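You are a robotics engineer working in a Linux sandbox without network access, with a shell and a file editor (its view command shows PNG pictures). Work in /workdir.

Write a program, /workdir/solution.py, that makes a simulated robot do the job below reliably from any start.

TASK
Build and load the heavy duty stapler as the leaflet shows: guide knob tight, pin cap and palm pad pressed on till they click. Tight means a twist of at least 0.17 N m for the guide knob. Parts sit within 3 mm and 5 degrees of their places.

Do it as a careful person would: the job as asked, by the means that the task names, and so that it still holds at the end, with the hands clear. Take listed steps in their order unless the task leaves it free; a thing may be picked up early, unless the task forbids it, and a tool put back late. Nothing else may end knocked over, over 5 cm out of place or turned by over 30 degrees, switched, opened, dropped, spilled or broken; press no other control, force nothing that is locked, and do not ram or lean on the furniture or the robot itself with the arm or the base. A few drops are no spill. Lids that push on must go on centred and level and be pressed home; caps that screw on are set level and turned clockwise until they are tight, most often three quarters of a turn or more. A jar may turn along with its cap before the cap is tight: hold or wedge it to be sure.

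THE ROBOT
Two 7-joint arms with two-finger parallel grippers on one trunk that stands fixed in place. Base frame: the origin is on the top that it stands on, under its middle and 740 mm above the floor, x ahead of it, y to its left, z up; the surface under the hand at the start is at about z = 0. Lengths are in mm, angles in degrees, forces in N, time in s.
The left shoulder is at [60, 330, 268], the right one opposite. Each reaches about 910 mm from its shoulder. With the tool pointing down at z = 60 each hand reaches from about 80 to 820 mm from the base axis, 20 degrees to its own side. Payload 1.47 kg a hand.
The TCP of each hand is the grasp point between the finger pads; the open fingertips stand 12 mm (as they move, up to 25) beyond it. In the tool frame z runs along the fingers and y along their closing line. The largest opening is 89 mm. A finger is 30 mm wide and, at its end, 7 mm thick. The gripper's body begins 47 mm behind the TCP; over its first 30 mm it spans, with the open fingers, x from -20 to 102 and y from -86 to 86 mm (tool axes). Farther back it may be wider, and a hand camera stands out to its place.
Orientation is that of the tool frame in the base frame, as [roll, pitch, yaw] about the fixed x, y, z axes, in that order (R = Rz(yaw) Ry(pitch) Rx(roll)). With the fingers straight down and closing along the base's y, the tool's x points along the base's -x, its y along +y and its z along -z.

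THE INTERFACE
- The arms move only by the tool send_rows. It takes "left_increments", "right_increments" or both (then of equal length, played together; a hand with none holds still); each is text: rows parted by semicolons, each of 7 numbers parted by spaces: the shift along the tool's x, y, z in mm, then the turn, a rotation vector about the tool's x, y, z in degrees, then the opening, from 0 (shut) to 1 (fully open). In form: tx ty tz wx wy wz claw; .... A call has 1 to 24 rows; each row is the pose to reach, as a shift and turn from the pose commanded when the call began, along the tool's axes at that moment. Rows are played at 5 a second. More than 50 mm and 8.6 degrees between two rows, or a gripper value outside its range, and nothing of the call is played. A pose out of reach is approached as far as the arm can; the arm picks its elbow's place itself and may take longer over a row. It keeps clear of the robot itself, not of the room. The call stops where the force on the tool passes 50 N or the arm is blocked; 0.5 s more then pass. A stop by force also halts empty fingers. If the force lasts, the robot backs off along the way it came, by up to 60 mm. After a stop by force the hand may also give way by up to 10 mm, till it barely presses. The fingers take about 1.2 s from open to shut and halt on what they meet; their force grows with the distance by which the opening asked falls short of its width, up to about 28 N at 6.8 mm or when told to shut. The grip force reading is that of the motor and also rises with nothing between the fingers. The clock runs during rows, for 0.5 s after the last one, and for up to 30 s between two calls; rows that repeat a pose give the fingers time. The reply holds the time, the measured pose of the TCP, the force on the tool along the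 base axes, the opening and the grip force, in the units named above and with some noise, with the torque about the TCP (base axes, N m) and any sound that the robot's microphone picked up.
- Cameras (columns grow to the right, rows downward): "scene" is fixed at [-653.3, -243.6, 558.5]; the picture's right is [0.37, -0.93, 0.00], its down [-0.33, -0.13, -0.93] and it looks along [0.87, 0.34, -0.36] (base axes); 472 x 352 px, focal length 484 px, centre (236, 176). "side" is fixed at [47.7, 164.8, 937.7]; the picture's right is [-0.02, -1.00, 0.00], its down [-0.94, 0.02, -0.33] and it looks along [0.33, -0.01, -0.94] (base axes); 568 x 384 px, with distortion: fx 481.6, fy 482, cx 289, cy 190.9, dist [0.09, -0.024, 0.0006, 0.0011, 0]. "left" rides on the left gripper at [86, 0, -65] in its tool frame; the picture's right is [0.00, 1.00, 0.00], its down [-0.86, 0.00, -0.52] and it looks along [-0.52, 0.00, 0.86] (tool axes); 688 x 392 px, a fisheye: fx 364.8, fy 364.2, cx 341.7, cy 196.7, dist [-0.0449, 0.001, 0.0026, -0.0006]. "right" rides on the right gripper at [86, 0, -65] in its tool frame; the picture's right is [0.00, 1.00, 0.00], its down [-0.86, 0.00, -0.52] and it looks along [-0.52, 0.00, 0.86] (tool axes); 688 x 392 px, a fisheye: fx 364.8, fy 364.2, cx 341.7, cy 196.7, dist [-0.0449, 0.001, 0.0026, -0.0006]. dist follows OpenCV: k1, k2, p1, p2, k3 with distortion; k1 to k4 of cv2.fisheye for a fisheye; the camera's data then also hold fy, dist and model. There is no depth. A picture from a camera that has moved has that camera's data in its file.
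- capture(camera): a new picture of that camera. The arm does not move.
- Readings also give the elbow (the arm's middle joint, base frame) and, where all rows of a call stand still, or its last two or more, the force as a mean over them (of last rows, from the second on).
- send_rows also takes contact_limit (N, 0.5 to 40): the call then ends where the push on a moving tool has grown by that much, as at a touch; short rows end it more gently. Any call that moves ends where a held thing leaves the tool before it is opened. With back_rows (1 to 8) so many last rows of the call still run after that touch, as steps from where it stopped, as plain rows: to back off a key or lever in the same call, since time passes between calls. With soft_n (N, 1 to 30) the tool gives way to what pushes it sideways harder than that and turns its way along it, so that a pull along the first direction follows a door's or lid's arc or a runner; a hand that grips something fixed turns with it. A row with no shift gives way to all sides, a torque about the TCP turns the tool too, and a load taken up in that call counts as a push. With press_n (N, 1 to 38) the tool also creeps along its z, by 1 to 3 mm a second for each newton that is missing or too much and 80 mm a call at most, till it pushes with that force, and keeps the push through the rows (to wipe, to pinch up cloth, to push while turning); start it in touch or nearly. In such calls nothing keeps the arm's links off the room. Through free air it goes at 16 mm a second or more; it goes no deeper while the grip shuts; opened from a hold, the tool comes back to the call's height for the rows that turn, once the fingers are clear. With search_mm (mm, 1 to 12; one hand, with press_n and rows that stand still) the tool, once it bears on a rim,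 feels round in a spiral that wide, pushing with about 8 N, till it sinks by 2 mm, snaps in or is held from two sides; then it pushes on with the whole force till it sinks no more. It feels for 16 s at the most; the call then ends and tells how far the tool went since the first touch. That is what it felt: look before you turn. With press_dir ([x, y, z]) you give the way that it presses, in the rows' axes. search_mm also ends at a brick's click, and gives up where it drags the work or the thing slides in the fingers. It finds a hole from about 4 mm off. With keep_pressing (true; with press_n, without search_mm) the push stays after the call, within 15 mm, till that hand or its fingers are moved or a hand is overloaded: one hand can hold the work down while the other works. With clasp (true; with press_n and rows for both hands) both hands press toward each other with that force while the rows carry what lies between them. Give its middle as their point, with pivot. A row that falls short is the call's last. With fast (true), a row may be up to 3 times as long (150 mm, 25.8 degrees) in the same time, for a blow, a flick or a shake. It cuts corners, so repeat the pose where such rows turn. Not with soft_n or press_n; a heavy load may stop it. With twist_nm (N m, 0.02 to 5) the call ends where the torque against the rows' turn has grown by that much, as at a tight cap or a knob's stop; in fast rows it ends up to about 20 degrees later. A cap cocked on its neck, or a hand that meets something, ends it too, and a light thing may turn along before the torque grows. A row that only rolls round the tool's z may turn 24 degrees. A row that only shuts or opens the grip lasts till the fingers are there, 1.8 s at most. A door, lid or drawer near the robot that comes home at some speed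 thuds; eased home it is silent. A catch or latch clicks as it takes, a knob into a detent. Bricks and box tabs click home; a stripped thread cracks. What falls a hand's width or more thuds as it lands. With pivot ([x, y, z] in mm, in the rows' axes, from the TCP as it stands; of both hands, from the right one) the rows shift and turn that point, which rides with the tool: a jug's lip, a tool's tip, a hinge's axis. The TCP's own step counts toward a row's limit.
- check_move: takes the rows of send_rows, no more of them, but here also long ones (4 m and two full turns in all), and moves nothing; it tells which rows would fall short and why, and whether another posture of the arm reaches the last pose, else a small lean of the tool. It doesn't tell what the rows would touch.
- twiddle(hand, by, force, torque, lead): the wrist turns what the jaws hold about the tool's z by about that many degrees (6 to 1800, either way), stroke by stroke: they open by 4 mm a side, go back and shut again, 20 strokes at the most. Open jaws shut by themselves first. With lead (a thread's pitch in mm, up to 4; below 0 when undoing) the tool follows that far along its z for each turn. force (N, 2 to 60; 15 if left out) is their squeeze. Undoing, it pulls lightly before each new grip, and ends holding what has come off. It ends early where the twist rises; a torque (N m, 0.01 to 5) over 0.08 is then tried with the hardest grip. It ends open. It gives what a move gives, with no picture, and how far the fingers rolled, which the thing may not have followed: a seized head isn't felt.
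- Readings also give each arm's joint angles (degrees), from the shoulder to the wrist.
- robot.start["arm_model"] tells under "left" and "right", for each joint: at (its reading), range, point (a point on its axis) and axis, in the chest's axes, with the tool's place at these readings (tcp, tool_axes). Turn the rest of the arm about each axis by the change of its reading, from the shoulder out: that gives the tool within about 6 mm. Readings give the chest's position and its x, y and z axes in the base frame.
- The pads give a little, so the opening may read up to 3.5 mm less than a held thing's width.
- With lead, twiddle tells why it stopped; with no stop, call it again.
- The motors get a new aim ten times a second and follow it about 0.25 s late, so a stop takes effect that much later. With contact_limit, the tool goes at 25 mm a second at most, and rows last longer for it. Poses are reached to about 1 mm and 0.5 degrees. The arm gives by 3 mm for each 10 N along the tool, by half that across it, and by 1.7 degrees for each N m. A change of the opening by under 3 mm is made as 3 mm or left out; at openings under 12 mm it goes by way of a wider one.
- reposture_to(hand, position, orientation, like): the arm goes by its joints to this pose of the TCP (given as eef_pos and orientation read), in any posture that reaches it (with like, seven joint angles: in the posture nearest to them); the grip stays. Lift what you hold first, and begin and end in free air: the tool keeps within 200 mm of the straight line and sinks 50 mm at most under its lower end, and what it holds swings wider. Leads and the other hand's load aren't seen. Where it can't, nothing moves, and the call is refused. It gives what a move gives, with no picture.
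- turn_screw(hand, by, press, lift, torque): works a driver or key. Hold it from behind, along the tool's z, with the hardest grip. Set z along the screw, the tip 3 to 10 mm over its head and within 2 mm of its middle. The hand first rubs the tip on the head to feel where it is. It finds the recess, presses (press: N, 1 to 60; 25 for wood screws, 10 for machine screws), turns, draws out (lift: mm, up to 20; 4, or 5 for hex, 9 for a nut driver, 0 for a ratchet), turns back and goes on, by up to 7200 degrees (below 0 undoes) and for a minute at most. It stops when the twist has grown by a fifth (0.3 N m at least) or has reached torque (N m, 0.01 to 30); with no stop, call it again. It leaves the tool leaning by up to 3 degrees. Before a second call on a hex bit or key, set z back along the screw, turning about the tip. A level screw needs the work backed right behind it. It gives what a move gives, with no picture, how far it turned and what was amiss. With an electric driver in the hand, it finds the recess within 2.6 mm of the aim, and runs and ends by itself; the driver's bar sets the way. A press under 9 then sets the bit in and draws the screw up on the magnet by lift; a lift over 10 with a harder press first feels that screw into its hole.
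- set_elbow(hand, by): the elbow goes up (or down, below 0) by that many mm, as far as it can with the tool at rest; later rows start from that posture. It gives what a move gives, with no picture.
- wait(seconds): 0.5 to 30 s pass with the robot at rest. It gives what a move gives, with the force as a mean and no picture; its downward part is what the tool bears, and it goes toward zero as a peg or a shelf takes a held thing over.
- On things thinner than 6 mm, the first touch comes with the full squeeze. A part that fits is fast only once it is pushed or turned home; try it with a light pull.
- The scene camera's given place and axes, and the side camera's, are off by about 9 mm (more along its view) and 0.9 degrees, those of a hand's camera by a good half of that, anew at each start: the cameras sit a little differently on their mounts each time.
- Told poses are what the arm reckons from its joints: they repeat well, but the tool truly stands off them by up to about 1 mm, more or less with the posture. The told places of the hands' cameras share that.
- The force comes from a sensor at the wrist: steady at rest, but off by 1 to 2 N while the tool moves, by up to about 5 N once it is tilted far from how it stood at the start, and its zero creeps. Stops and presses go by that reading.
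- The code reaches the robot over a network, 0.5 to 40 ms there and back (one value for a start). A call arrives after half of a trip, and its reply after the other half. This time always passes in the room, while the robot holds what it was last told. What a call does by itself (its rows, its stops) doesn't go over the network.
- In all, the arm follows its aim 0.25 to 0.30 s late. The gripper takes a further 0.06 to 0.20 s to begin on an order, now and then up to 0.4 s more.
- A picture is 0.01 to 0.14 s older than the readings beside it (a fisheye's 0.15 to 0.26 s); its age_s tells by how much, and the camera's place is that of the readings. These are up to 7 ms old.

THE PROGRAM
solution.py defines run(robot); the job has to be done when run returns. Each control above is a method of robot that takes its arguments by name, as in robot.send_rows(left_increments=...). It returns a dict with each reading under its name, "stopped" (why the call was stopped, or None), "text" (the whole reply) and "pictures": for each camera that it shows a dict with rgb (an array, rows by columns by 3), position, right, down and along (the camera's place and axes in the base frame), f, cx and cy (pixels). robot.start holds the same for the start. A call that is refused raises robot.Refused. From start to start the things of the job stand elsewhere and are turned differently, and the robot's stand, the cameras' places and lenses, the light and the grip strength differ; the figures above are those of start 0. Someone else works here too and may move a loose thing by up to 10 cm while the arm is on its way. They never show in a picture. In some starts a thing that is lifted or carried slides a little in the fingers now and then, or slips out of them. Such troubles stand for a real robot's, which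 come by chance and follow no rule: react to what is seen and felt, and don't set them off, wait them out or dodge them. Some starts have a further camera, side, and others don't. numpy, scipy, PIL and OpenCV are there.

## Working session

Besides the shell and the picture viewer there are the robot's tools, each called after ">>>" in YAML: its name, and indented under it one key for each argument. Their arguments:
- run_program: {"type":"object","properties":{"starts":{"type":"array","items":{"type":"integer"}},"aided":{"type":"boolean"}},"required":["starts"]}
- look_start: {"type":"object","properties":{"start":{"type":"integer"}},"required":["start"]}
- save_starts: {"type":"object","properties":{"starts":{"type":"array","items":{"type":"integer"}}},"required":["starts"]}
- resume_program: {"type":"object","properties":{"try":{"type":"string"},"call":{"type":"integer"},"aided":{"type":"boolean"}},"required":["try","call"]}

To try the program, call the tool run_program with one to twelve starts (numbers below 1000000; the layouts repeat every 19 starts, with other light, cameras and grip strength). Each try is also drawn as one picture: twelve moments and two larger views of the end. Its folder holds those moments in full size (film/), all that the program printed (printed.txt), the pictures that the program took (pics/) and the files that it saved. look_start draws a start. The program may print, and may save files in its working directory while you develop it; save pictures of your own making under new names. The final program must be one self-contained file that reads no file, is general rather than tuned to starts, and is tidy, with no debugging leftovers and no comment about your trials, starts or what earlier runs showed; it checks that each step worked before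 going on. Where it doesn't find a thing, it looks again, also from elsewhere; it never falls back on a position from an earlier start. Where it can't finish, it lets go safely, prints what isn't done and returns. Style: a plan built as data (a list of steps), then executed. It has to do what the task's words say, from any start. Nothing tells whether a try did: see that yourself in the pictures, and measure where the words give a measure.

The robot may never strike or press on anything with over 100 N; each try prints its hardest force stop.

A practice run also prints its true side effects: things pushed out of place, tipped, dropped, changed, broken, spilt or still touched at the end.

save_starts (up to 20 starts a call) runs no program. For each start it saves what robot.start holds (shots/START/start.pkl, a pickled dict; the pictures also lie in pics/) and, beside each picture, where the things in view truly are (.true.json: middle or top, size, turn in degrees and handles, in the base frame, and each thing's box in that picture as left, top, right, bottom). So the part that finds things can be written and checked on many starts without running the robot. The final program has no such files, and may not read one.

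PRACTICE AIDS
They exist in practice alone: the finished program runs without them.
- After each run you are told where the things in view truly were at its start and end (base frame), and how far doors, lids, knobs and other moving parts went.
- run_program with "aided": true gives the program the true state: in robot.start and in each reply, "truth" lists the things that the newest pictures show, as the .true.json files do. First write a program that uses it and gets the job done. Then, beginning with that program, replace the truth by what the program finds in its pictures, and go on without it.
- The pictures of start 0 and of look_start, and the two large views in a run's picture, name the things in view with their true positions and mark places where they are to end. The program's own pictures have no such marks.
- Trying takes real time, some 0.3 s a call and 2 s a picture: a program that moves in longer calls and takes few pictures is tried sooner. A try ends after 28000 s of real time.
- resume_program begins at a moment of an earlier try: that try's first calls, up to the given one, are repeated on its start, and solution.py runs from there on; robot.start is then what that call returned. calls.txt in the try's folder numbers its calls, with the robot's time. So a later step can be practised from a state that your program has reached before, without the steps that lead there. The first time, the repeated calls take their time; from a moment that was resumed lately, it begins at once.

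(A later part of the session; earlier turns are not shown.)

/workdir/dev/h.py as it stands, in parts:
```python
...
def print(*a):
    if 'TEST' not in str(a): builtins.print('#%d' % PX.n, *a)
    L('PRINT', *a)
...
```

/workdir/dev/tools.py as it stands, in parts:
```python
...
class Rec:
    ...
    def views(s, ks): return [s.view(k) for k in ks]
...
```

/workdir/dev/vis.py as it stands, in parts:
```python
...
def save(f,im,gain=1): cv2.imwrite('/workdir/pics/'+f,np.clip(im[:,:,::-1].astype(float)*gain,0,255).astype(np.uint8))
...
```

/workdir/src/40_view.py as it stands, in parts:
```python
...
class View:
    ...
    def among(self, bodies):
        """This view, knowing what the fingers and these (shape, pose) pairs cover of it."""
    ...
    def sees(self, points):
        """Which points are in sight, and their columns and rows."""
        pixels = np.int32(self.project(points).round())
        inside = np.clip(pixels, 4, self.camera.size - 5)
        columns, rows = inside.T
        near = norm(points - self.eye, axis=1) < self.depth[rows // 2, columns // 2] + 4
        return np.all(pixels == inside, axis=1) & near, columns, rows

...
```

```bash
cd /workdir && cat dev/h.py dev/drop.py dev/go.sh dev/tools.py; cat dev/lay.txt; ls runs | tail -20
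```

```text
# ======== dev harness
import pickle, time, traceback, os, builtins
np.set_printoptions(suppress=True, precision=1, linewidth=200)
cv2.setNumThreads(1)
import ctypes
    for fn in ('scipy_openblas_set_num_threads64_', 'scipy_openblas_set_num_threads', 'openblas_set_num_threads', 'openblas_set_num_threads64_'):
        if hasattr(ctypes.CDLL(lib), fn): getattr(ctypes.CDLL(lib), fn)(1)
RESUME = None  #R
STOP = None
TN = {'stapler base':'base','staple magazine':'magazine','sprung pusher':'pusher','stapler lever':'lever','copper staple strip':'strip','stapler leaflet':'leaflet','small parts board':'small board','long parts board':'long board'}
class Proxy:
    def __init__(s, r): s.r, s.n, s.start, s.Refused, s.truth, s.t, s.pic = r, 0, dict(r.start), r.Refused, [], 0, 0
    def __getattr__(s, k):
        def f(**a):
            r = getattr(s.r, k)(**a); s.n += 1; s.t = r.get('time_s', s.t)
            if k == 'capture': s.truth = r.get('truth') or []
            else:
                g = lambda h: '%s f%s t%s w%.1f' % (apply(TO_BENCH, r[h+'_eef_pos']), apply(TO_BENCH, r.get(h+'_mean force', r[h+'_ft_force'])), (apply(TO_BENCH, r[h+'_torque'])*100).round(), r[h+'_gripper_width'])
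                o = {x: y for x, y in a.items() if 'increments' not in x and x not in ('position', 'orientation', 'like')}
                CL.write('%d t%.0f %s %s %s j%s %s %s %s\n' % (s.n, s.t, k[:6], o or '', g('left'), np.round(r['left_joint angles']).astype(int), 'R ' + g('right') if 'right_increments' in a else '', str(r['stopped'] or '')[:60], r.get('heard', ''))); CL.flush()
                if 'heard' in r: L('heard', r['heard'])
            return r
        return f
def L(*a): builtins.print('#%d t%.0f p%d' % (PX.n, PX.t, len(PICS)), *a, file=LG, flush=True)
def print(*a):
    if 'TEST' not in str(a): builtins.print('#%d' % PX.n, *a)
    L('PRINT', *a)
def terr(name, P):
    ts = [t for t in PX.truth if TN.get(t['name'], t['name']) in name]
    if not ts: return ''
    t = min(ts, key=lambda t: norm(apply(TO_BENCH, t['centre']) - P[:3, 3])); d = P[:3, 3] - apply(TO_BENCH, t['centre']) + (42*Z if name == 'base' else 0)
    return 'err%s tilt %.0f/%d' % (d, angle(P[:3, 2], Z), t['tilt'])
def after(cls, name, f):
    g = getattr(cls, name)
    def w(s, *a, **k):
        r = g(s, *a, **k); f(s, r, *a); return r
    setattr(cls, name, w); return w
def ori(T): return 'f%d l%d' % (heading(T[:3, 0]) % 360, round(angle(T[:3, 2], -Z)*np.sign(T[2, 0] + 1e-3)))
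def run(robot):
    global PX, LG, CL, PICS
    PX = Proxy(robot); LG = open('log.txt', 'w'); CL = open('mycalls.txt', 'w'); PICS = []; t0 = time.time(); first = 0
    if RESUME:
        st = pickle.load(open('/workdir/runs/%s/state_%d.pkl' % RESUME, 'rb')); PX.start = st['start'] | PX.start; PX.start['pictures'] = st['start']['pictures']; PX.n = st['n']; first = RESUME[1]
    job = Job(PX, PLAN); sc = job.scene; cur = ['']
    after(Scene, 'picture', lambda s, v: PICS.append(dict(png=cv2.imencode('.png', v.rgb)[1], tool=v.tool, width=s.hand.width, truth=PX.truth, step=cur[0], by=[f.name for f in traceback.extract_stack()][-12:-2], places=dict(s.places), mount=s.camera.mount, grasp=job.grasp and job.grasp.tool)))
    def ex(s, r, name, views):
        step = [x for x in PLAN if x.name == name][0]; agreement(step.shape, r[1], s.search(name, views).views); H = s.places.get(step.on, np.eye(4)) @ step.home
        L('examine', name, '%.2f' % r[0], (agreement.last*100).round(), r[1][:3, 3], terr(name, r[1]), 'HOME %s %.1f' % ((r[1]-H)[:3, 3] @ s.places['base'][:3, :3], step.shape.apart(r[1], H)[1]) if norm((r[1]-H)[:3, 3]) < 25 else '')
    after(Scene, 'examine', ex)
    after(Job, 'measure', lambda s, m, step, v: None if m > .5 and s.is_home(step) else L('measure', step.name, '%.2f' % m, s.is_home(step), 'key', apply(sc.places[step.name], step.key) - apply(s.home(step), step.key)))
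    after(Scene, 'comb', lambda s, r, name: L('comb', s.places[name][:3, 3]))
    after(Scene, 'move_base', lambda s, r, P: L('base %.2f %.2f %.2f yaw %.2f' % (*P[:3, 3], heading(P[:, 0])), terr('base', P)))
    after(Scene, 'survey', lambda s, r: L('survey missing', [n for n in s.shapes if n not in s.places], 'cpu %.0f' % time.process_time()))
    after(Planner, 'best', lambda s, g, *a: L('grasp', g and 'c%d w%d/%d %s>%s' % (g.cost, g.width, g.opening, ori(s.place @ g.tool), ori(g.goal @ g.tool))))
    after(Job, 'advance', lambda s, r, step, goal, way, *a: L('advance off', r, 'at', (s.held()-goal)[:3, 3] @ sc.places['base'][:3, :3]))
    after(Job, 'look_at_load', lambda s, r, step: L('load slid %.1f' % r, terr(step.name, s.held()), 'w%.1f' % s.hand.width))
    if 'hook' in globals(): hook(job)
    def dump():
        pickle.dump(dict(start=PX.start, table=sc.camera.table, mount=sc.camera.mount), open('log.pkl', 'wb'))
        for k in range(0, len(PICS), 40):
            if PICS[min(k + 39, len(PICS) - 1)] is not None: pickle.dump(PICS[k:k + 40], open('chunk_%04d.pkl' % k, 'wb'))
            if k + 40 <= len(PICS): PICS[k:k + 40] = [None] * 40
    try:
        if RESUME: sc.places, sc.fitted, sc.surveys, sc.camera.mount, sc.camera.table = st['scene']
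        else: job.stand_back()
        job.plan = PLAN[:STOP]; globals()['MOST_TROUBLES'] = 4; job.fastened = set(sc.fitted)
        def left(s, r):
            if r and r[0].name != cur[0]:
                k = PLAN.index(r[0]); cur[0] = r[0].name; L('STEP', k, cur[0]); dump()
                pickle.dump(dict(start=PX.start, n=PX.n, scene=(sc.places, sc.fitted, sc.surveys, sc.camera.mount, sc.camera.table)), open('state_%d.pkl' % k, 'wb'))
        after(Job, 'steps_left', left)
        while True:
            job.work()
            if not job.steps_left(): print('ALL DONE'); break
            bad = job.steps_left()[0]; print('FAILED', bad.name)
            if 'hook' not in globals() or bad.shape.long or bad.name in ('hinge pin', 'paper guide'): break
            job.plan.remove(bad)
    except Exception: print(traceback.format_exc()[-900:])
    dump()
    print('t%.0f pics %d real %.0f cpu %.0f' % (PX.t, len(PICS), time.time()-t0, time.process_time()))
def hook(job):
    """practice only: let parts fall on purpose to try the recovery"""
    rng = np.random.default_rng(int(PX.start['pictures']['left']['rgb'].sum())); chosen = {s.name for s in PLAN if rng.random() < DROP.get(s.name, DROP[''])}; carry = Job.carry
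    def dropping(s, step, place):
        if step.name not in chosen or place[2, 3] < 44 or norm((place - s.home(step))[:2, 3]) > 80: return carry(s, step, place)
        chosen.remove(step.name); f = min(1, rng.uniform(0.25, 1.45)); hand = s.hand
        def move(*goals, **k):
            path = [hand.pose]
            for g in goals:
                a, d = path[-1], step_between(path[-1], g); n = int(norm(d[:3]) / 5) + 1; path += [nudged(a, d * (i + 1) / n) for i in range(n)]
            far = np.array([norm((p - path[-1])[:2, 3]) for p in path]); path = path if f == 1 else path[:np.argmax(far <= (1 - f) * far[0]) + 1]
            return Hand.move(hand, *path[::-2][::-1], **k)
        hand.move = move
        try: carry(s, step, place)
        finally: del hand.move
        w = hand.width; hand.grip(w + 7); hand.call('wait', seconds=0.5); hand.grip(0)
        raise Trouble('TEST drop at %s w%.0f' % (apply(inv(s.scene.places['base']), s.held()[:3, 3]), hand.width))
    Job.carry = dropping
DROP = {'': 0.5, 'palm pad': .4, 'hinge pin': .4, 'pin cap': .4, 'magazine': .6, 'lever': .6}
#!/bin/bash
# go.sh [RUN_S STEP [STOP]]
cd /workdir; bash dev/build.sh dev/h.py $HOOK
if [ -n "$2" ]; then sed -i "s/^RESUME = None  #R/RESUME = ('${1/_/_start}', $2)/" solution.py; grep "STEP $2 " runs/${1/_/_start}/log.txt; fi
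if [ -n "$3" ]; then sed -i "s/^STOP = None/STOP = $3/" solution.py; fi
python3 -c "import solution"
import sys; sys.path.insert(0,'/workdir'); sys.path.insert(0,'/workdir/dev')
import pickle,glob,time,re
import sol
from sol import *
from vis import save,montage,pack,load
np.set_printoptions(suppress=True,precision=2,linewidth=170)
def calviews(run):
    """views with bundle-adjusted poses"""
    C=pickle.load(open(f'/workdir/dev/cal_{run}_left.pkl','rb'))
    log=[l for l in pickle.load(open(glob.glob(f'/workdir/runs/{run}*/log.pkl')[0],'rb')) if l.get('cam','left')=='left']
    V=[]
    for c,l in zip(C,log):
        tool=pose(l['left_eef_pos'],Rotation.from_euler('xyz',l['left_orientation'],degrees=True).as_matrix())
        V.append(View(Camera(c,tool),c['rgb'],tool,l['left_gripper_width']))
    return V
def overlay(v,items,size=240,half=None,gam=.8,centre=None):
    sh,P=items[0][:2]; px=v.project(apply(P,sh.corners)); c=(px.min(0)+px.max(0))/2 if centre is None else np.array(centre); h=half or (px.max(0)-px.min(0)).max()*.6+6
    s=size/2/h; im=cv2.warpAffine(v.rgb,np.array([[s,0,size/2-s*c[0]],[0,s,size/2-s*c[1]]]),(size,size),flags=cv2.INTER_CUBIC)
    im=(255*(im/255)**gam).astype(np.uint8)
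    for k,(sh,P) in enumerate(items):
        p=sh.outline(apply(inv(P),v.eye))[0]
        for u in ((v.project(apply(P,p))-c)*s+size/2).round().astype(int):
            if 0<=u.min() and u.max()<size-1: im[u[1]:u[1]+1+(size>300),u[0]:u[0]+1+(size>300)]=[(0,255,0),(255,0,255),(0,255,255)][min(k,2)]
    return im
def parfit(make,p0,cases,spreads=(3,2,1.5,1.2,1.2,1.2),leeway=(5,5,5,10,10,10),prior=2.):
    """cases: list of [pose,views,blockers]; fits shape parameters (dict) and the poses"""
    from scipy.spatial import cKDTree
    names=list(p0); p=np.array([p0[n] for n in names],float); n=len(p); ps=p.copy(); P0=[c[0] for c in cases]
    for sp in spreads:
        S=make(**dict(zip(names,p))); D=[make(**dict(zip(names,p+.02*e))) for e in np.eye(n)]
        N=n+6*len(cases); pr=np.r_[np.full(n,prior),np.tile(3/np.square(leeway),len(cases))]; A=np.diag(pr)
        b=pr*np.r_[ps-p,np.concatenate([step_between(c[0],q) for c,q in zip(cases,P0)])]; res=[]
        for k,(P,V,Bl) in enumerate(cases):
            for v in V:
                Q=v.tool@P if Bl=='tool' else P
                m=v.match_edges(S,Q,sp)
                if not m: continue
                J=np.zeros((len(m.points),N)); J[:,n+6*k:n+6*k+6]=m.jacobian(Q[:3,3])@np.kron(np.eye(2),v.tool[:3,:3] if Bl=='tool' else np.eye(3))
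                for i,d in enumerate(D):
                    q=apply(Q,d.outline(apply(inv(Q),v.eye))[0]); ds,j=cKDTree(q).query(m.points)
                    J[:,i]=dot(q[j]-m.points,m.rates)/.02*(ds<.06)
                W=J.T*m.weights(sp); A+=W@J; b+=W@m.offsets; res+=list(m.offsets[m.strengths>.3])
        x=np.linalg.solve(A,b); p+=x[:n]
        for k,c in enumerate(cases): c[0]=nudged(c[0],x[n+6*k:n+6*k+6])
    sd=np.sqrt(np.diag(inv(A)))[:n]
    print(' '.join('%s=%.2f(%.2f)'%t for t in zip(names,p,sd)),'med|r| %.2f'%np.median(np.abs(res)))
    return make(**dict(zip(names,p)))
def desc(P): return '%s yaw %.2f tilt %.2f'%(P[:3,3].round(2),heading(P[:3,0]),angle(P[:3,2],Z))
SH={'stapler base':'BASE','anvil':'ANVIL','paper guide':'GUIDE','guide knob':'KNOB','return spring':'SPRING','staple magazine':'MAGAZINE','copper staple strip':'STRIP','sprung pusher':'PUSHER','stapler lever':'LEVER','hinge pin':'PIN','pin cap':'CAP','palm pad':'PAD','stapler leaflet':'LEAFLET','small parts board':'SMALL_BOARD','long parts board':'LONG_BOARD'}
def tshape(t): return getattr(sol,SH[t['name']])
def tpose(t):
    P=TO_BENCH@pose(t['centre'])@turn(t['yaw']*Z)
    if SH[t['name']] in('BASE','LEAFLET','SMALL_BOARD','LONG_BOARD'): P[2,3]=0
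    if t['name']=='hinge pin': P=P@turn(90*X)
    return P
def loadrun(d):
    L=[l for l in pickle.load(open(f'/workdir/runs/{d}/log.pkl','rb')) if l['hand']=='left']
    for l in L:
        if not l.get('bench'): l['tool']=TO_BENCH@l['tool']
    cam=Camera(L[0]['pic'],L[0]['tool']); V=[View(cam,l['pic']['rgb'],l['tool'],l['width']) for l in L]
    tr={}
    for l,v in zip(L,V):
        v.tag=l['tag']; v.truth=l['truth']
        if l['tag']=='survey':
            for t in l['truth']: tr[(t['name'],tuple(t['centre']))]=t
    return cam,V,list(tr.values())
def wire(v,bodies,size=344,half=172,centre=(344,196)):
    c=np.array(centre,float); s=size/2/half
    im=cv2.warpAffine(v.rgb,np.array([[s,0,size/2-s*c[0]],[0,s,size/2-s*c[1]]]),(size,size),flags=cv2.INTER_CUBIC); im=(255*(im/255)**.8).astype(np.uint8)
    for sh,P in bodies:
        for so in sh.solids:
            for u in ((v.project(apply(P,np.array([r[:3] for r in so.edge_samples(2)])))-c)*s+size/2).round().astype(int):
                if 0<=u.min() and u.max()<size: im[u[1],u[0]]=(0,255,0)
    return im
def loadsv(s):
    cam,V,tr=loadrun(f'007_start{s}'); cam.mount,cam.table,W=pickle.load(open(f'/tmp/sv{s}.pkl','rb'))
    return cam,V,tr,[(getattr(sol,n),P) for n,P in W]
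def ortho(v,F,axis,val,ur,vr,s=6,gam=.75):
    u=np.arange(ur[0],ur[1],1/s); w=np.arange(vr[0],vr[1],1/s)[::-1]
    U,V=np.meshgrid(u,w); W=U*0+val
    P=np.stack({'z':(U,V,W),'x':(W,U,V),'y':(U,W,V)}[axis],-1)
    im=np.mean([cv2.remap(c.rgb,c.project(apply(F,P)).astype(np.float32),None,cv2.INTER_CUBIC) for c in (v if isinstance(v,list) else [v])],0)
    im=(255*(im/255)**gam).astype(np.uint8)
    for a in range(int(np.ceil(ur[0]/5))*5,int(ur[1]),5):
        for b in range(int(np.ceil(vr[0]/5))*5,int(vr[1]),5):
            cv2.circle(im,(int(np.argmin(abs(u-a))),int(np.argmin(abs(w-b)))),int(a%10==0 and b%10==0),(0,255,0),-1)
    for a in range(int(np.ceil(ur[0]/10))*10,int(ur[1]),10): cv2.putText(im,str(a),(int(np.argmin(abs(u-a)))-10,11),0,.38,(255,0,0),1)
    for b in range(int(np.ceil(vr[0]/10))*10,int(vr[1]),10): cv2.putText(im,str(b),(0,int(np.argmin(abs(w-b)))+4),0,.38,(255,0,0),1)
    return im
TN = {'stapler base':'base','staple magazine':'magazine','sprung pusher':'pusher','stapler lever':'lever','copper staple strip':'strip','stapler leaflet':'leaflet','small parts board':'small board','long parts board':'long board'}
SHAPES = FIXTURES | {s.name: s.shape for s in PLAN}; STEP = {s.name: s for s in PLAN}
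class Rec:
    """a run logged by dev/h.py"""
    def __init__(s, d):
        s.L = pickle.load(open(glob.glob(f'/workdir/runs/{d.replace("_","_start") if "start" not in d else d}/log.pkl')[0], 'rb')); s.P = s.L.get('pics') or [p for f in sorted(glob.glob(f'/workdir/runs/{d.replace("_","_start")}/chunk_*.pkl')) for p in pickle.load(open(f, 'rb'))]; st = s.L['start']
        s.hand = Hand(None, 'left', dict(st)); s.sc = Scene(s.hand, {x.name: x.shape for x in PLAN}); s.cam = s.sc.camera; s.told = s.cam.mount
        s.cam.mount, s.cam.table = s.L['mount'], s.L['table']
    def view(s, k):
        p = s.P[k]; v = View(s.cam, cv2.imdecode(p['png'], 1), p['tool'], p['width']); v.truth = p['truth']; return v
    def views(s, ks): return [s.view(k) for k in ks]
    def at(s, k): s.sc.places = dict(s.P[k]['places']); return s.sc
    def terr(s, k, name, P):
        ts = [t for j in np.atleast_1d(k) for t in s.P[j]['truth'] if TN.get(t['name'], t['name']) in name]
< truncated lines 211-408 >
...135.0 0 [8.0, 24.0] | rel [-102.  -67.] 3.0 
  paper guide          [557.0, 270.0, 23.0] [80.0, 28.0, 24.0] -135.0 0 [11.0, 35.0] | rel [-234.   42.] 3.0 
  pin cap              [424.0, 222.0, 16.0] [20.0, 20.0, 16.0] -135.0 0 [8.0, 24.0] | rel [-103.  -11.] 3.0 
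  return spring        [530.0, 166.0, 9.0] [19.0, 19.0, 36.0] 48.0 90 [-4.0, 21.0] | rel [-144.  101.] -174.0 
  small parts board    [460.0, 297.0, 13.0] [210.0, 230.0, 25.0] -135.0 0 [0.0, 25.0] | rel [-180.  -43.] 3.0 
  sprung pusher        [445.0, 283.0, 19.0] [13.0, 72.0, 21.0] -135.0 0 [8.0, 29.0] | rel [-159.  -42.] 3.0 
  staple magazine      [243.0, 51.0, 30.0] [22.0, 270.0, 32.0] -135.0 0 [14.0, 46.0] | rel [146.  -5.] 3.0 
  stapler base         [355.0, 145.0, 42.0] [72.0, 280.0, 84.0] -138.0 0 [0.0, 84.0] | rel [0. 0.] 0.0 
  stapler leaflet      [620.0, 21.0, 133.0] [420.0, 193.0, 265.0] -133.0 0 [0.0, 265.0] | rel [-114.  269.] 5.0 
  stapler lever        [196.0, 9.0, 48.0] [33.0, 276.0, 63.0] -135.0 0 [17.0, 80.0] | rel [209.  -5.] 3.0 
== start 12 [412.1, 490.8, 276.1] [-180.0, -0.1, 180.0] [461.0, 40.4, 271.8] [180.0, 0.0, 180.0] [-0.1, 0.0, 268.0] {'scene': (352, 472, 3), 'right': (392, 688, 3), 'left': (392, 688, 3), 'side': (384, 568, 3)}
  anvil                [467.0, 452.0, 5.0] [36.0, 26.0, 10.0] -161.0 0 [0.0, 10.0] | rel [-350. -168.] -21.0 
  copper staple strip  [448.0, 348.0, 18.0] [13.0, 45.0, 20.0] 117.0 0 [8.0, 28.0] | rel [-269. -101.] -103.0 
  copper staple strip  [462.0, 124.0, 10.0] [13.0, 45.0, 20.0] -48.0 0 [0.0, 20.0] | rel [-135.   80.] 92.0 
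  guide knob           [431.0, 144.0, 20.0] [25.0, 25.0, 24.0] -135.0 0 [8.0, 32.0] | rel [-125.   44.] 5.0 
  hinge pin            [348.0, 298.0, 24.0] [18.0, 18.0, 71.0] -45.0 90 [14.0, 34.0] | rel [-160. -127.] 95.0 
  long parts board     [187.0, -4.0, 13.0] [130.0, 280.0, 26.0] -135.0 0 [0.0, 26.0] | rel [157.   1.] 5.0 
  palm pad             [327.0, 200.0, 13.0] [38.0, 38.0, 16.0] 135.0 19 [0.0, 27.0] | rel [-81. -65.] -85.0 
  paper guide          [542.0, 266.0, 21.0] [80.0, 28.0, 24.0] -164.0 13 [0.0, 42.0] | rel [-288.   22.] -24.0 
  pin cap              [389.0, 187.0, 16.0] [20.0, 20.0, 16.0] -135.0 0 [8.0, 24.0] | rel [-120.  -15.] 5.0 
  return spring        [469.0, 182.0, 26.0] [19.0, 19.0, 36.0] -135.0 0 [8.0, 44.0] | rel [-178.   40.] 5.0 
  small parts board    [424.0, 262.0, 13.0] [210.0, 230.0, 25.0] -135.0 0 [0.0, 25.0] | rel [-195.  -50.] 5.0 
  sprung pusher        [410.0, 247.0, 19.0] [13.0, 72.0, 21.0] -135.0 0 [8.0, 29.0] | rel [-175.  -48.] 5.0 
  staple magazine      [208.0, 16.0, 30.0] [22.0, 270.0, 32.0] -135.0 0 [14.0, 46.0] | rel [129.  -1.] 5.0 
  stapler base         [307.0, 98.0, 42.0] [72.0, 280.0, 84.0] -140.0 0 [0.0, 84.0] | rel [0. 0.] 0.0 
  stapler leaflet      [490.0, -107.0, 133.0] [420.0, 193.0, 265.0] -137.0 0 [0.0, 265.0] | rel [ -8. 275.] 3.0 
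  stapler lever        [161.0, -27.0, 48.0] [33.0, 276.0, 63.0] -135.0 0 [17.0, 80.0] | rel [192.   2.] 5.0 
== start 13 [422.0, 493.6, 291.1] [-180.0, 0.0, 179.9] [462.3, 18.5, 292.8] [180.0, 0.0, -180.0] [0.1, 0.0, 268.0] {'scene': (352, 472, 3), 'right': (392, 688, 3), 'left': (392, 688, 3), 'side': (384, 568, 3)}
  anvil                [511.0, 461.0, 5.0] [36.0, 26.0, 10.0] -1.0 0 [0.0, 10.0] | rel [-331. -106.] 132.0 
  copper staple strip  [486.0, 356.0, 18.0] [13.0, 45.0, 20.0] -136.0 0 [8.0, 28.0] | rel [-237.  -53.] -3.0 
  copper staple strip  [515.0, 262.0, 18.0] [13.0, 45.0, 20.0] -132.0 0 [8.0, 28.0] | rel [-188.   33.] 1.0 
  guide knob           [467.0, 180.0, 20.0] [25.0, 25.0, 24.0] -135.0 0 [8.0, 32.0] | rel [-95.  54.] -2.0 
  hinge pin            [383.0, 333.0, 24.0] [18.0, 18.0, 71.0] -45.0 90 [14.0, 34.0] | rel [-150. -112.] 88.0 
  long parts board     [223.0, 32.0, 13.0] [130.0, 280.0, 26.0] -135.0 0 [0.0, 26.0] | rel [180. -24.] -2.0 
  palm pad             [386.0, 263.0, 16.0] [38.0, 38.0, 16.0] -135.0 0 [8.0, 24.0] | rel [-101.  -62.] -2.0 
  paper guide          [606.0, 273.0, 13.0] [80.0, 28.0, 24.0] 84.0 1 [0.0, 26.0] | rel [-258.   92.] -143.0 
  pin cap              [424.0, 222.0, 16.0] [20.0, 20.0, 16.0] -135.0 0 [8.0, 24.0] | rel [-96.  -7.] -2.0 
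  return spring        [548.0, 187.0, 9.0] [19.0, 19.0, 36.0] 45.0 90 [-4.0, 21.0] | rel [-155.  108.] 178.0 
  small parts board    [460.0, 297.0, 13.0] [210.0, 230.0, 25.0] -135.0 0 [0.0, 25.0] | rel [-176.  -31.] -2.0 
  sprung pusher        [445.0, 283.0, 19.0] [13.0, 72.0, 21.0] -135.0 0 [8.0, 29.0] | rel [-155.  -33.] -2.0 
  staple magazine      [243.0, 51.0, 30.0] [22.0, 270.0, 32.0] -135.0 0 [14.0, 46.0] | rel [152. -22.] -2.0 
  stapler base         [363.0, 147.0, 42.0] [72.0, 280.0, 84.0] -133.0 0 [0.0, 84.0] | rel [0. 0.] 0.0 
  stapler leaflet      [556.0, -25.0, 133.0] [420.0, 193.0, 265.0] -135.0 0 [0.0, 265.0] | rel [ -6. 258.] -2.0 
  stapler lever        [196.0, 9.0, 48.0] [33.0, 276.0, 63.0] -135.0 0 [17.0, 80.0] | rel [215. -28.] -2.0 
== start 14 [303.1, 437.8, 287.4] [180.0, 0.0, -180.0] [388.1, 51.5, 300.2] [180.0, 0.0, 180.0] [0.1, 0.1, 268.0] {'scene': (352, 472, 3), 'right': (392, 688, 3), 'left': (392, 688, 3), 'side': (384, 568, 3)}
  anvil                [479.0, 414.0, 13.0] [36.0, 26.0, 10.0] 152.0 0 [8.0, 18.0] | rel [-297.  -55.] -80.0 
  copper staple strip  [482.0, 320.0, 18.0] [13.0, 45.0, 20.0] -135.0 0 [8.0, 28.0] | rel [-225.    5.] -7.0 
  copper staple strip  [519.0, 372.0, 18.0] [13.0, 45.0, 20.0] 119.0 0 [8.0, 28.0] | rel [-288.    2.] -113.0 
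  guide knob           [440.0, 152.0, 11.0] [25.0, 25.0, 24.0] -78.0 71 [-9.0, 31.0] | rel [-66.  75.] 50.0 
  hinge pin            [383.0, 333.0, 24.0] [18.0, 18.0, 71.0] -45.0 90 [14.0, 34.0] | rel [-174.  -81.] 83.0 
  long parts board     [223.0, 32.0, 13.0] [130.0, 280.0, 26.0] -135.0 0 [0.0, 26.0] | rel [162. -22.] -7.0 
  palm pad             [386.0, 263.0, 16.0] [38.0, 38.0, 16.0] -135.0 0 [8.0, 24.0] | rel [-121.  -36.] -7.0 
  paper guide          [588.0, 293.0, 20.0] [80.0, 28.0, 24.0] -96.0 13 [0.0, 41.0] | rel [-269.  105.] 32.0 
  pin cap              [408.0, 213.0, 16.0] [20.0, 20.0, 16.0] -1.0 0 [8.0, 24.0] | rel [-95.  12.] 127.0 
  return spring        [534.0, 158.0, 9.0] [19.0, 19.0, 36.0] 45.0 90 [-4.0, 21.0] | rel [-129.  145.] 173.0 
  small parts board    [460.0, 297.0, 13.0] [210.0, 230.0, 25.0] -135.0 0 [0.0, 25.0] | rel [-193.    2.] -7.0 
  sprung pusher        [445.0, 283.0, 19.0] [13.0, 72.0, 21.0] -135.0 0 [8.0, 29.0] | rel [-173.   -2.] -7.0 
  staple magazine      [243.0, 51.0, 30.0] [22.0, 270.0, 32.0] -135.0 0 [14.0, 46.0] | rel [135. -18.] -7.0 
  stapler base         [340.0, 146.0, 42.0] [72.0, 280.0, 84.0] -128.0 0 [0.0, 84.0] | rel [0. 0.] 0.0 
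  stapler leaflet      [591.0, -7.0, 133.0] [420.0, 193.0, 265.0] -136.0 0 [0.0, 265.0] | rel [-34. 292.] -8.0 
  stapler lever        [196.0, 9.0, 48.0] [33.0, 276.0, 63.0] -135.0 0 [17.0, 80.0] | rel [197. -29.] -7.0 
== start 15 [348.9, 466.6, 358.6] [179.9, -0.1, 180.0] [463.1, 2.2, 286.9] [180.0, 0.2, -179.9] [0.0, 0.0, 268.0] {'scene': (352, 472, 3), 'right': (392, 688, 3), 'left': (392, 688, 3), 'side': (384, 568, 3)}
  anvil                [437.0, 514.0, 5.0] [36.0, 26.0, 10.0] -47.0 0 [0.0, 10.0] | rel [-341. -190.] 86.0 
  copper staple strip  [518.0, 280.0, 18.0] [13.0, 45.0, 20.0] 120.0 0 [8.0, 28.0] | rel [-225.   29.] -107.0 
  copper staple strip  [521.0, 381.0, 18.0] [13.0, 45.0, 20.0] 6.0 0 [8.0, 28.0] | rel [-301.  -38.] 139.0 
  guide knob           [467.0, 180.0, 20.0] [25.0, 25.0, 24.0] -135.0 0 [8.0, 32.0] | rel [-117.   60.] -2.0 
  hinge pin            [383.0, 333.0, 24.0] [18.0, 18.0, 71.0] -45.0 90 [14.0, 34.0] | rel [-172. -106.] 88.0 
  long parts board     [223.0, 32.0, 13.0] [130.0, 280.0, 26.0] -135.0 0 [0.0, 26.0] | rel [157. -18.] -2.0 
  palm pad             [409.0, 204.0, 16.0] [38.0, 38.0, 16.0] 179.0 0 [8.0, 24.0] | rel [-95.   1.] -48.0 
  paper guide          [626.0, 265.0, 14.0] [80.0, 28.0, 24.0] 50.0 90 [0.0, 28.0] | rel [-288.  118.] -177.0 
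  pin cap              [481.0, 222.0, 16.0] [20.0, 20.0, 16.0] -93.0 0 [8.0, 24.0] | rel [-158.   42.] 40.0 
  return spring        [546.0, 179.0, 9.0] [19.0, 19.0, 36.0] 42.0 90 [-4.0, 21.0] | rel [-171.  118.] 175.0 
  small parts board    [460.0, 297.0, 13.0] [210.0, 230.0, 25.0] -135.0 0 [0.0, 25.0] | rel [-198.  -25.] -2.0 
  sprung pusher        [445.0, 283.0, 19.0] [13.0, 72.0, 21.0] -135.0 0 [8.0, 29.0] | rel [-178.  -26.] -2.0 
  staple magazine      [243.0, 51.0, 30.0] [22.0, 270.0, 32.0] -135.0 0 [14.0, 46.0] | rel [130. -16.] -2.0 
  stapler base         [343.0, 135.0, 42.0] [72.0, 280.0, 84.0] -133.0 0 [0.0, 84.0] | rel [0. 0.] 0.0 
  stapler leaflet      [577.0, -4.0, 133.0] [420.0, 193.0, 265.0] -134.0 0 [0.0, 265.0] | rel [-58. 266.] -1.0 
  stapler lever        [196.0, 9.0, 48.0] [33.0, 276.0, 63.0] -135.0 0 [17.0, 80.0] | rel [192. -22.] -2.0 
== start 16 [423.0, 487.6, 256.8] [180.0, 0.0, 180.0] [462.4, 25.5, 263.0] [180.0, 0.0, 180.0] [-0.0, -0.0, 267.9] {'scene': (352, 472, 3), 'right': (392, 688, 3), 'left': (392, 688, 3), 'side': (384, 568, 3)}
  anvil                [458.0, 500.0, 5.0] [36.0, 26.0, 10.0] -26.0 0 [0.0, 10.0] | rel [-358. -158.] 106.0 
  copper staple strip  [466.0, 275.0, 18.0] [13.0, 45.0, 20.0] 155.0 0 [8.0, 28.0] | rel [-196.   -2.] -73.0 
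  copper staple strip  [526.0, 292.0, 18.0] [13.0, 45.0, 20.0] -37.0 0 [8.0, 28.0] | rel [-249.   31.] 95.0 
  guide knob           [467.0, 160.0, 20.0] [25.0, 25.0, 24.0] -131.0 0 [8.0, 32.0] | rel [-111.   76.] 1.0 
  hinge pin            [372.0, 306.0, 24.0] [18.0, 18.0, 71.0] -41.0 90 [14.0, 34.0] | rel [-156.  -92.] 91.0 
  long parts board     [223.0, 32.0, 13.0] [130.0, 280.0, 26.0] -135.0 0 [0.0, 26.0] | rel [147. -20.] -3.0 
  palm pad             [380.0, 237.0, 16.0] [38.0, 38.0, 16.0] -131.0 0 [8.0, 24.0] | rel [-110.  -40.] 1.0 
  paper guide          [550.0, 257.0, 23.0] [80.0, 28.0, 24.0] -131.0 0 [11.0, 35.0] | rel [-239.   73.] 1.0 
  pin cap              [422.0, 199.0, 16.0] [20.0, 20.0, 16.0] -131.0 0 [8.0, 24.0] | rel [-110.   16.] 1.0 
  return spring        [437.0, 319.0, 26.0] [19.0, 19.0, 36.0] 57.0 0 [8.0, 44.0] | rel [-210.  -53.] -171.0 
  small parts board    [451.0, 276.0, 13.0] [210.0, 230.0, 25.0] -131.0 0 [0.0, 25.0] | rel [-187.  -14.] 1.0 
  sprung pusher        [469.0, 376.0, 19.0] [13.0, 72.0, 21.0] 149.0 0 [8.0, 29.0] | rel [-273.  -67.] -79.0 
  staple magazine      [243.0, 51.0, 30.0] [22.0, 270.0, 32.0] -135.0 0 [14.0, 46.0] | rel [119. -18.] -3.0 
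  stapler base         [336.0, 128.0, 42.0] [72.0, 280.0, 84.0] -132.0 0 [0.0, 84.0] | rel [0. 0.] 0.0 
  stapler leaflet      [542.0, -44.0, 133.0] [420.0, 193.0, 265.0] -135.0 0 [0.0, 265.0] | rel [-10. 268.] -3.0 
  stapler lever        [196.0, 9.0, 48.0] [33.0, 276.0, 63.0] -135.0 0 [17.0, 80.0] | rel [182. -24.] -3.0 
== start 17 [426.7, 477.7, 270.2] [-180.0, 0.0, 180.0] [387.1, 59.7, 351.2] [180.0, 0.0, -179.9] [-0.1, -0.0, 268.1] {'scene': (352, 472, 3), 'right': (392, 688, 3), 'left': (392, 688, 3), 'side': (384, 568, 3)}
  anvil                [453.0, 503.0, 5.0] [36.0, 26.0, 10.0] 94.0 0 [0.0, 10.0] | rel [-321. -183.] -132.0 
  copper staple strip  [482.0, 320.0, 18.0] [13.0, 45.0, 20.0] -135.0 0 [8.0, 28.0] | rel [-210.  -35.] -1.0 
  copper staple strip  [483.0, 394.0, 18.0] [13.0, 45.0, 20.0] -13.0 0 [8.0, 28.0] | rel [-264.  -85.] 121.0 
  guide knob           [419.0, 203.0, 20.0] [25.0, 25.0, 24.0] -83.0 0 [8.0, 32.0] | rel [-82.   1.] 51.0 
  hinge pin            [383.0, 333.0, 24.0] [18.0, 18.0, 71.0] -45.0 90 [14.0, 34.0] | rel [-151. -115.] 89.0 
  long parts board     [223.0, 32.0, 13.0] [130.0, 280.0, 26.0] -135.0 0 [0.0, 26.0] | rel [177. -21.] -1.0 
  palm pad             [386.0, 263.0, 16.0] [38.0, 38.0, 16.0] -135.0 0 [8.0, 24.0] | rel [-102.  -64.] -1.0 
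  paper guide          [577.0, 299.0, 22.0] [80.0, 28.0, 24.0] -98.0 6 [6.0, 38.0] | rel [-261.   48.] 36.0 
  pin cap              [520.0, 181.0, 12.0] [20.0, 20.0, 16.0] 58.0 31 [-2.0, 25.0] | rel [-136.   89.] -168.0 
  return spring        [530.0, 337.0, 26.0] [19.0, 19.0, 36.0] 142.0 0 [8.0, 44.0] | rel [-256.  -12.] -84.0 
  small parts board    [460.0, 297.0, 13.0] [210.0, 230.0, 25.0] -135.0 0 [0.0, 25.0] | rel [-178.  -34.] -1.0 
  sprung pusher        [445.0, 283.0, 19.0] [13.0, 72.0, 21.0] -135.0 0 [8.0, 29.0] | rel [-158.  -35.] -1.0 
  staple magazine      [243.0, 51.0, 30.0] [22.0, 270.0, 32.0] -135.0 0 [14.0, 46.0] | rel [150. -20.] -1.0 
  stapler base         [361.0, 145.0, 42.0] [72.0, 280.0, 84.0] -134.0 0 [0.0, 84.0] | rel [0. 0.] 0.0 
  stapler leaflet      [521.0, -73.0, 133.0] [420.0, 193.0, 265.0] -133.0 0 [0.0, 265.0] | rel [ 46. 267.] 1.0 
  stapler lever        [196.0, 9.0, 48.0] [33.0, 276.0, 63.0] -135.0 0 [17.0, 80.0] | rel [212. -24.] -1.0 
== start 18 [310.4, 457.1, 266.1] [-180.0, 0.0, -179.9] [388.2, 49.2, 337.2] [-179.9, -0.1, -180.0] [-0.1, -0.1, 268.0] {'scene': (352, 472, 3), 'right': (392, 688, 3), 'left': (392, 688, 3), 'side': (384, 568, 3)}
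  anvil                [433.0, 495.0, 5.0] [36.0, 26.0, 10.0] -95.0 0 [0.0, 10.0] | rel [-314. -187.] 41.0 
  copper staple strip  [467.0, 370.0, 18.0] [13.0, 45.0, 20.0] 130.0 0 [8.0, 28.0] | rel [-251.  -73.] -94.0 
  copper staple strip  [482.0, 320.0, 18.0] [13.0, 45.0, 20.0] -135.0 0 [8.0, 28.0] | rel [-227.  -27.] 1.0 
  guide knob           [514.0, 115.0, 11.0] [25.0, 25.0, 24.0] -115.0 69 [-7.0, 28.0] | rel [-108.  143.] 21.0 
  hinge pin            [383.0, 333.0, 24.0] [18.0, 18.0, 71.0] -45.0 90 [14.0, 34.0] | rel [-165. -105.] 91.0 
  long parts board     [226.0, 33.0, 13.0] [130.0, 280.0, 26.0] -136.0 0 [0.0, 26.0] | rel [156.   2.] 0.0 
  palm pad             [386.0, 263.0, 16.0] [38.0, 38.0, 16.0] -135.0 0 [8.0, 24.0] | rel [-119.  -52.] 1.0 
  paper guide          [565.0, 304.0, 23.0] [80.0, 28.0, 24.0] -108.0 4 [8.0, 38.0] | rel [-276.   43.] 28.0 
  pin cap              [409.0, 218.0, 16.0] [20.0, 20.0, 16.0] -33.0 0 [8.0, 24.0] | rel [-104.   -4.] 103.0 
  return spring        [530.0, 361.0, 26.0] [19.0, 19.0, 36.0] 106.0 0 [8.0, 44.0] | rel [-290.  -23.] -118.0 
  small parts board    [460.0, 297.0, 13.0] [210.0, 230.0, 25.0] -135.0 0 [0.0, 25.0] | rel [-195.  -25.] 1.0 
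  sprung pusher        [493.0, 243.0, 19.0] [13.0, 72.0, 21.0] -20.0 0 [8.0, 29.0] | rel [-182.   36.] 116.0 
  staple magazine      [247.0, 52.0, 30.0] [22.0, 270.0, 32.0] -136.0 0 [14.0, 46.0] | rel [128.   3.] 0.0 
  stapler base         [337.0, 143.0, 42.0] [72.0, 280.0, 84.0] -136.0 0 [0.0, 84.0] | rel [0. 0.] 0.0 
  stapler leaflet      [565.0, -13.0, 133.0] [420.0, 193.0, 265.0] -138.0 0 [0.0, 265.0] | rel [-56. 271.] -2.0 
  stapler lever        [199.0, 10.0, 48.0] [33.0, 276.0, 63.0] -136.0 0 [17.0, 80.0] | rel [192.  -0.] 0.0 
029_start1
029_start10
029_start16
029_start2
029_start3
029_start4
029_start7
030_start16
031_start11
031_start12
031_start13
031_start14
031_start15
031_start17
031_start18
031_start3
031_start6
031_start7
031_start8
031_start9
```

```bash
cd /workdir && tail -12 dev/tools.py; cat dev/py dev/log.sh dev/c.sh dev/stat.py; ls shots | head -50; cat > /tmp/a.py <<'E'
from PIL import Image
a=Image.open('start0/pics/000_scene.png').convert('RGB');b=Image.open('start0/pics/000_side.png').convert('RGB')
print(a.size,b.size)
im=Image.new('RGB',(a.width+b.width,max(a.height,b.height)));im.paste(a,(0,0));im.paste(b,(a.width,0));im.save('pics/room0.png')
E
python3 /tmp/a.py; grep -h -i "wall" runs/031_*/printed.txt | head; ls runs/031_start12
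```

```text
        s.L = pickle.load(open(glob.glob(f'/workdir/runs/{d.replace("_","_start") if "start" not in d else d}/log.pkl')[0], 'rb')); s.P = s.L.get('pics') or [p for f in sorted(glob.glob(f'/workdir/runs/{d.replace("_","_start")}/chunk_*.pkl')) for p in pickle.load(open(f, 'rb'))]; st = s.L['start']
        s.hand = Hand(None, 'left', dict(st)); s.sc = Scene(s.hand, {x.name: x.shape for x in PLAN}); s.cam = s.sc.camera; s.told = s.cam.mount
        s.cam.mount, s.cam.table = s.L['mount'], s.L['table']
    def view(s, k):
        p = s.P[k]; v = View(s.cam, cv2.imdecode(p['png'], 1), p['tool'], p['width']); v.truth = p['truth']; return v
    def views(s, ks): return [s.view(k) for k in ks]
    def at(s, k): s.sc.places = dict(s.P[k]['places']); return s.sc
    def terr(s, k, name, P):
        ts = [t for j in np.atleast_1d(k) for t in s.P[j]['truth'] if TN.get(t['name'], t['name']) in name]
        if not ts: return None
        t = min(ts, key=lambda t: norm(apply(TO_BENCH, t['centre']) - P[:3, 3])); return P[:3, 3] - apply(TO_BENCH, t['centre']) * (1, 1, name not in FIXTURES)
    def find(s, step, by): return [k for k, p in enumerate(s.P) if p['step'] == step and by in p['by']]
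#!/bin/bash
# py [args] < script : run with tools imported
export OMP_NUM_THREADS=1 OPENBLAS_NUM_THREADS=1; cd /workdir/dev; f=$(mktemp /workdir/dev/tmp_XXXX.py); (echo "from tools import *"; cat) > $f; python3 $f "$@"; rm $f
#!/bin/bash
# log.sh RUN [FROM TO]
awk -v a=${2:-0} -v b=${3:-99999} '{n=substr($1,2)+0} n>=a && n<=b' /workdir/runs/${1/_/_start}/log.txt | sed "s/ t[0-9]* p/ p/; s/\[ */[/g; s/\. / /g; s/\.\]/]/g; s/  */ /g; s/ tilt 0\/0//; s/-0\([] ]\)/0\1/g; s/examine/ex/; s/advance off/adv/;s/\[0 0 0\] at/at/" | cut -c1-150
#!/bin/bash
# c.sh NNN_S FROM TO : compact calls
/workdir/dev/calls.sh $1 $2 $3 400 | sed 's/ t[0-9]* send_r//; s/ t[0-9]* / /; s/stopped in row/S/; s/j\[[^]]*\] //; s/(left hand).*//; s/-0\([] ]\)/0\1/g; s/ \]/]/g; s/\.\]/]/g' | cut -c1-${4:-130}
import re,glob,sys,collections,numpy as np
D=collections.defaultdict(list)
for f in [f for a in sys.argv[1:] for f in glob.glob(f'/workdir/runs/{a}*/log.txt')]:
    for l in open(f):
        m=re.search(r'examine (.*?) (-?\d\.\d\d) .*err\[(.*?)\]',l)
        if m:
            e=np.linalg.norm([float(x) for x in m[3].split()]); D[m[1].split()[-1],'home' if 'HOME' in l else 'loose'].append((float(m[2]),e))
for k,v in sorted(D.items()):
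    ok=sorted(m for m,e in v if e<2.6); print(*k,len(ok),ok[:3],ok[len(ok)//2:][:1],'BAD',[(m,round(e)) for m,e in v if e>=2.6])
0
1
10
1023
11
12
129
13
14
15
16
17
18
19
2
20
2024
21
230
3
30025
331
4
40026
432
5
500027
533
6
600028
634
7
735
8
836
9
937
(472, 352) (568, 384)
calls.txt
chunk_0000.pkl
chunk_0040.pkl
film.png
log.pkl
log.txt
mycalls.txt
printed.txt
solution.py
state_0.pkl
state_1.pkl
state_2.pkl
state_3.pkl
state_4.pkl
```

View /workdir/pics/room0.png

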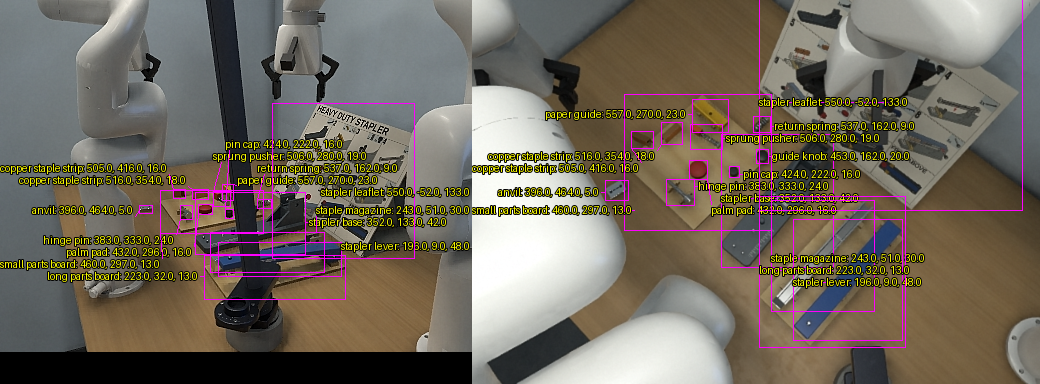

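```bash
cd /workdir && dev/py <<'E'
ims=[]
for r in ['031_12','031_15','031_8','031_17']:
    R=Rec(r); V=R.views(range(8))
    u=np.arange(-1100,100,2.5); w=np.arange(-400,700,2.5)[::-1]; U,W=np.meshgrid(u,w); P=np.stack([U,W,0*U],-1)
    acc=[]
    for v in V:
        v=v.among([])
        seen,c,rw=v.sees(P.reshape(-1,3)); im=v.rgb[rw,c].astype(float); im[~seen]=np.nan; acc.append(im.reshape(*U.shape,3))
    im=np.nan_to_num(np.nanmedian(acc,0)).astype(np.uint8).copy()
    for a in range(-1000,100,100):
        for b in range(-300,700,100): cv2.circle(im,(int(np.argmin(abs(u-a))),int(np.argmin(abs(w-b)))),1,(0,255,0),-1)
        cv2.putText(im,str(a//100),(int(np.argmin(abs(u-a)))-8,11),0,.38,(255,0,0),1)
    for b in range(-300,700,100): cv2.putText(im,str(b//100),(0,int(np.argmin(abs(w-b)))+4),0,.38,(255,0,0),1)
    ims.append(im)
save('edges.png',np.vstack([np.hstack(ims[:2]),np.hstack(ims[2:])]))
E
```

```text
/workdir/dev/tmp_UDRx.py:10: RuntimeWarning: All-NaN slice encountered
  im=np.nan_to_num(np.nanmedian(acc,0)).astype(np.uint8).copy()
Traceback (most recent call last):
  File "/workdir/dev/tmp_UDRx.py", line 4, in <module>
    R=Rec(r); V=R.views(range(8))
                ~~~~~~~^^^^^^^^^^
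  File "/workdir/dev/tools.py", line 100, in views
    def views(s, ks): return [s.view(k) for k in ks]
                              ~~~~~~^^^
  File "/workdir/dev/tools.py", line 99, in view
    p = s.P[k]; v = View(s.cam, cv2.imdecode(p['png'], 1), p['tool'], p['width']); v.truth = p['truth']; return v
        ~~~^^^
IndexError: list index out of range
```

View /workdir/pics/edges.png

```text
The path /workdir/pics/edges.png does not exist. Please provide a valid path.
```

```bash
cd /workdir && for d in runs/031_*; do echo $d $(ls $d | grep -c chunk) $(ls -la $d | grep chunk | awk '{s+=$5} END {print s/1e6}') $(ls $d | grep chunk | tr '\n' ' ' | sed 's/chunk_//g; s/.pkl//g'); done; du -sh runs; df -h /workdir | tail -1; ls runs/*/log.pkl | wc -l; ls -laS runs/*/log.pkl | head -20
```

```text
runs/031_start11 10 143.603 0000 0040 0080 0120 0160 0200 0240 0280 0320 0360
runs/031_start12 2 29.9487 0000 0040
runs/031_start13 3 38.0541 0000 0280 0360
runs/031_start14 16 238.354 0000 0040 0080 0120 0160 0200 0240 0280 0320 0360 0400 0440 0480 0520 0560 0600
runs/031_start15 0 0
runs/031_start17 11 146.255 0000 0040 0080 0120 0160 0200 0240 0280 0320 0360 0400
runs/031_start18 10 136.139 0000 0040 0080 0120 0160 0200 0240 0280 0320 0360
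runs/031_start3 8 93.8925 0000 0040 0080 0120 0160 0200 0240 0280
runs/031_start6 9 114.631 0000 0040 0080 0120 0160 0200 0240 0280 0320
runs/031_start7 13 180.424 0000 0040 0080 0120 0160 0200 0240 0280 0320 0360 0400 0440 0480
runs/031_start8 9 124.522 0000 0040 0080 0120 0160 0200 0240 0280 0320
runs/031_start9 9 118.331 0000 0040 0080 0120 0160 0200 0240 0280 0320
2.2G	runs
/dev/vda        252G  3.8G   78G   5% /
44
-rw-r--r-- 1 agent agent 40239193 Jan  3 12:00 runs/029_start7/log.pkl
-rw-r--r-- 1 agent agent 25984995 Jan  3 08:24 runs/007_start2/log.pkl
-rw-r--r-- 1 agent agent 25984701 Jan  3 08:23 runs/007_start8/log.pkl
-rw-r--r-- 1 agent agent 25984698 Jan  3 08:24 runs/007_start7/log.pkl
-rw-r--r-- 1 agent agent 25984425 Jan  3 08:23 runs/007_start10/log.pkl
-rw-r--r-- 1 agent agent 25983998 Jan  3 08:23 runs/007_start12/log.pkl
-rw-r--r-- 1 agent agent 25983834 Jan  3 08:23 runs/007_start1/log.pkl
-rw-r--r-- 1 agent agent 23996039 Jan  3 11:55 runs/029_start3/log.pkl
-rw-r--r-- 1 agent agent 23058838 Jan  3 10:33 runs/026_start16/log.pkl
-rw-r--r-- 1 agent agent 19574605 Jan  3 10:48 runs/027_start16/log.pkl
-rw-r--r-- 1 agent agent 17347807 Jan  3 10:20 runs/026_start5/log.pkl
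-rw-r--r-- 1 agent agent 14591957 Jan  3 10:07 runs/025_start5/log.pkl
-rw-r--r-- 1 agent agent 11368816 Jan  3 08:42 runs/010_start5/log.pkl
-rw-r--r-- 1 agent agent  8742719 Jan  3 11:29 runs/028_start5/log.pkl
-rw-r--r-- 1 agent agent  8120446 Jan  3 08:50 runs/012_start5/log.pkl
-rw-r--r-- 1 agent agent  5684240 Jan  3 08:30 runs/008_start5/log.pkl
-rw-r--r-- 1 agent agent  5683303 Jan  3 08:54 runs/013_start5/log.pkl
-rw-r--r-- 1 agent agent  4872178 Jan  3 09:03 runs/017_start5/log.pkl
-rw-r--r-- 1 agent agent  4872143 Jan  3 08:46 runs/011_start5/log.pkl
-rw-r--r-- 1 agent agent  4060077 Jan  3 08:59 runs/016_start5/log.pkl
```

```bash
cd /workdir && du -sh runs/* | sort -h | tail -40 | awk '{printf "%s %s; ", $1,$2}'; du -sh dev shots pics /tmp; dev/py <<'E' 2>/dev/null
ims=[]
for r in ['031_12','031_14','031_8','031_17']:
    R=Rec(r); V=R.views(range(8))
    u=np.arange(-1100,100,2.5); w=np.arange(-400,700,2.5)[::-1]; U,W=np.meshgrid(u,w); P=np.stack([U,W,0*U],-1)
    acc=[]
    for v in V:
        v=v.among([])
        seen,c,rw=v.sees(P.reshape(-1,3)); im=v.rgb[rw,c].astype(float); im[~seen]=np.nan; acc.append(im.reshape(*U.shape,3))
    im=np.nan_to_num(np.nanmedian(acc,0)).astype(np.uint8).copy()
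    for a in range(-1000,100,100):
        for b in range(-300,700,100): cv2.circle(im,(int(np.argmin(abs(u-a))),int(np.argmin(abs(w-b)))),1,(0,255,0),-1)
        cv2.putText(im,str(a//100),(int(np.argmin(abs(u-a)))-8,11),0,.38,(255,0,0),1)
    for b in range(-300,700,100): cv2.putText(im,str(b//100),(0,int(np.argmin(abs(w-b)))+4),0,.38,(255,0,0),1)
    ims.append(im)
save('edges.png',np.vstack([np.hstack(ims[:2]),np.hstack(ims[2:])]))
E
```

```text
4.8M runs/016_start5; 5.7M runs/017_start5; 6.0M runs/011_start5; 6.7M runs/008_start5; 6.7M runs/013_start5; 9.1M runs/012_start5; 9.5M runs/031_start15; 13M runs/010_start5; 15M runs/029_start0; 15M runs/030_start16; 16M runs/028_start5; 18M runs/025_start5; 21M runs/026_start5; 26M runs/027_start16; 27M runs/007_start1; 27M runs/007_start10; 27M runs/007_start12; 27M runs/007_start2; 27M runs/007_start7; 27M runs/007_start8; 27M runs/026_start16; 31M runs/027_start5; 31M runs/029_start1; 31M runs/029_start10; 31M runs/029_start2; 34M runs/029_start16; 34M runs/029_start4; 38M runs/029_start3; 47M runs/031_start12; 54M runs/029_start7; 54M runs/031_start13; 118M runs/031_start3; 131M runs/031_start9; 137M runs/031_start8; 138M runs/031_start6; 155M runs/031_start11; 159M runs/031_start18; 176M runs/031_start17; 201M runs/031_start7; 254M runs/031_start14; 66M	dev
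147M	shots
12M	pics
124K	/tmpdu: cannot read directory '/tmp/bash_tool_491738ce-d10f-4357-878e-e75c0aa47e9a': Permission denied
du: cannot read directory '/tmp/line_io_timeout_responses/own': Permission denied
```

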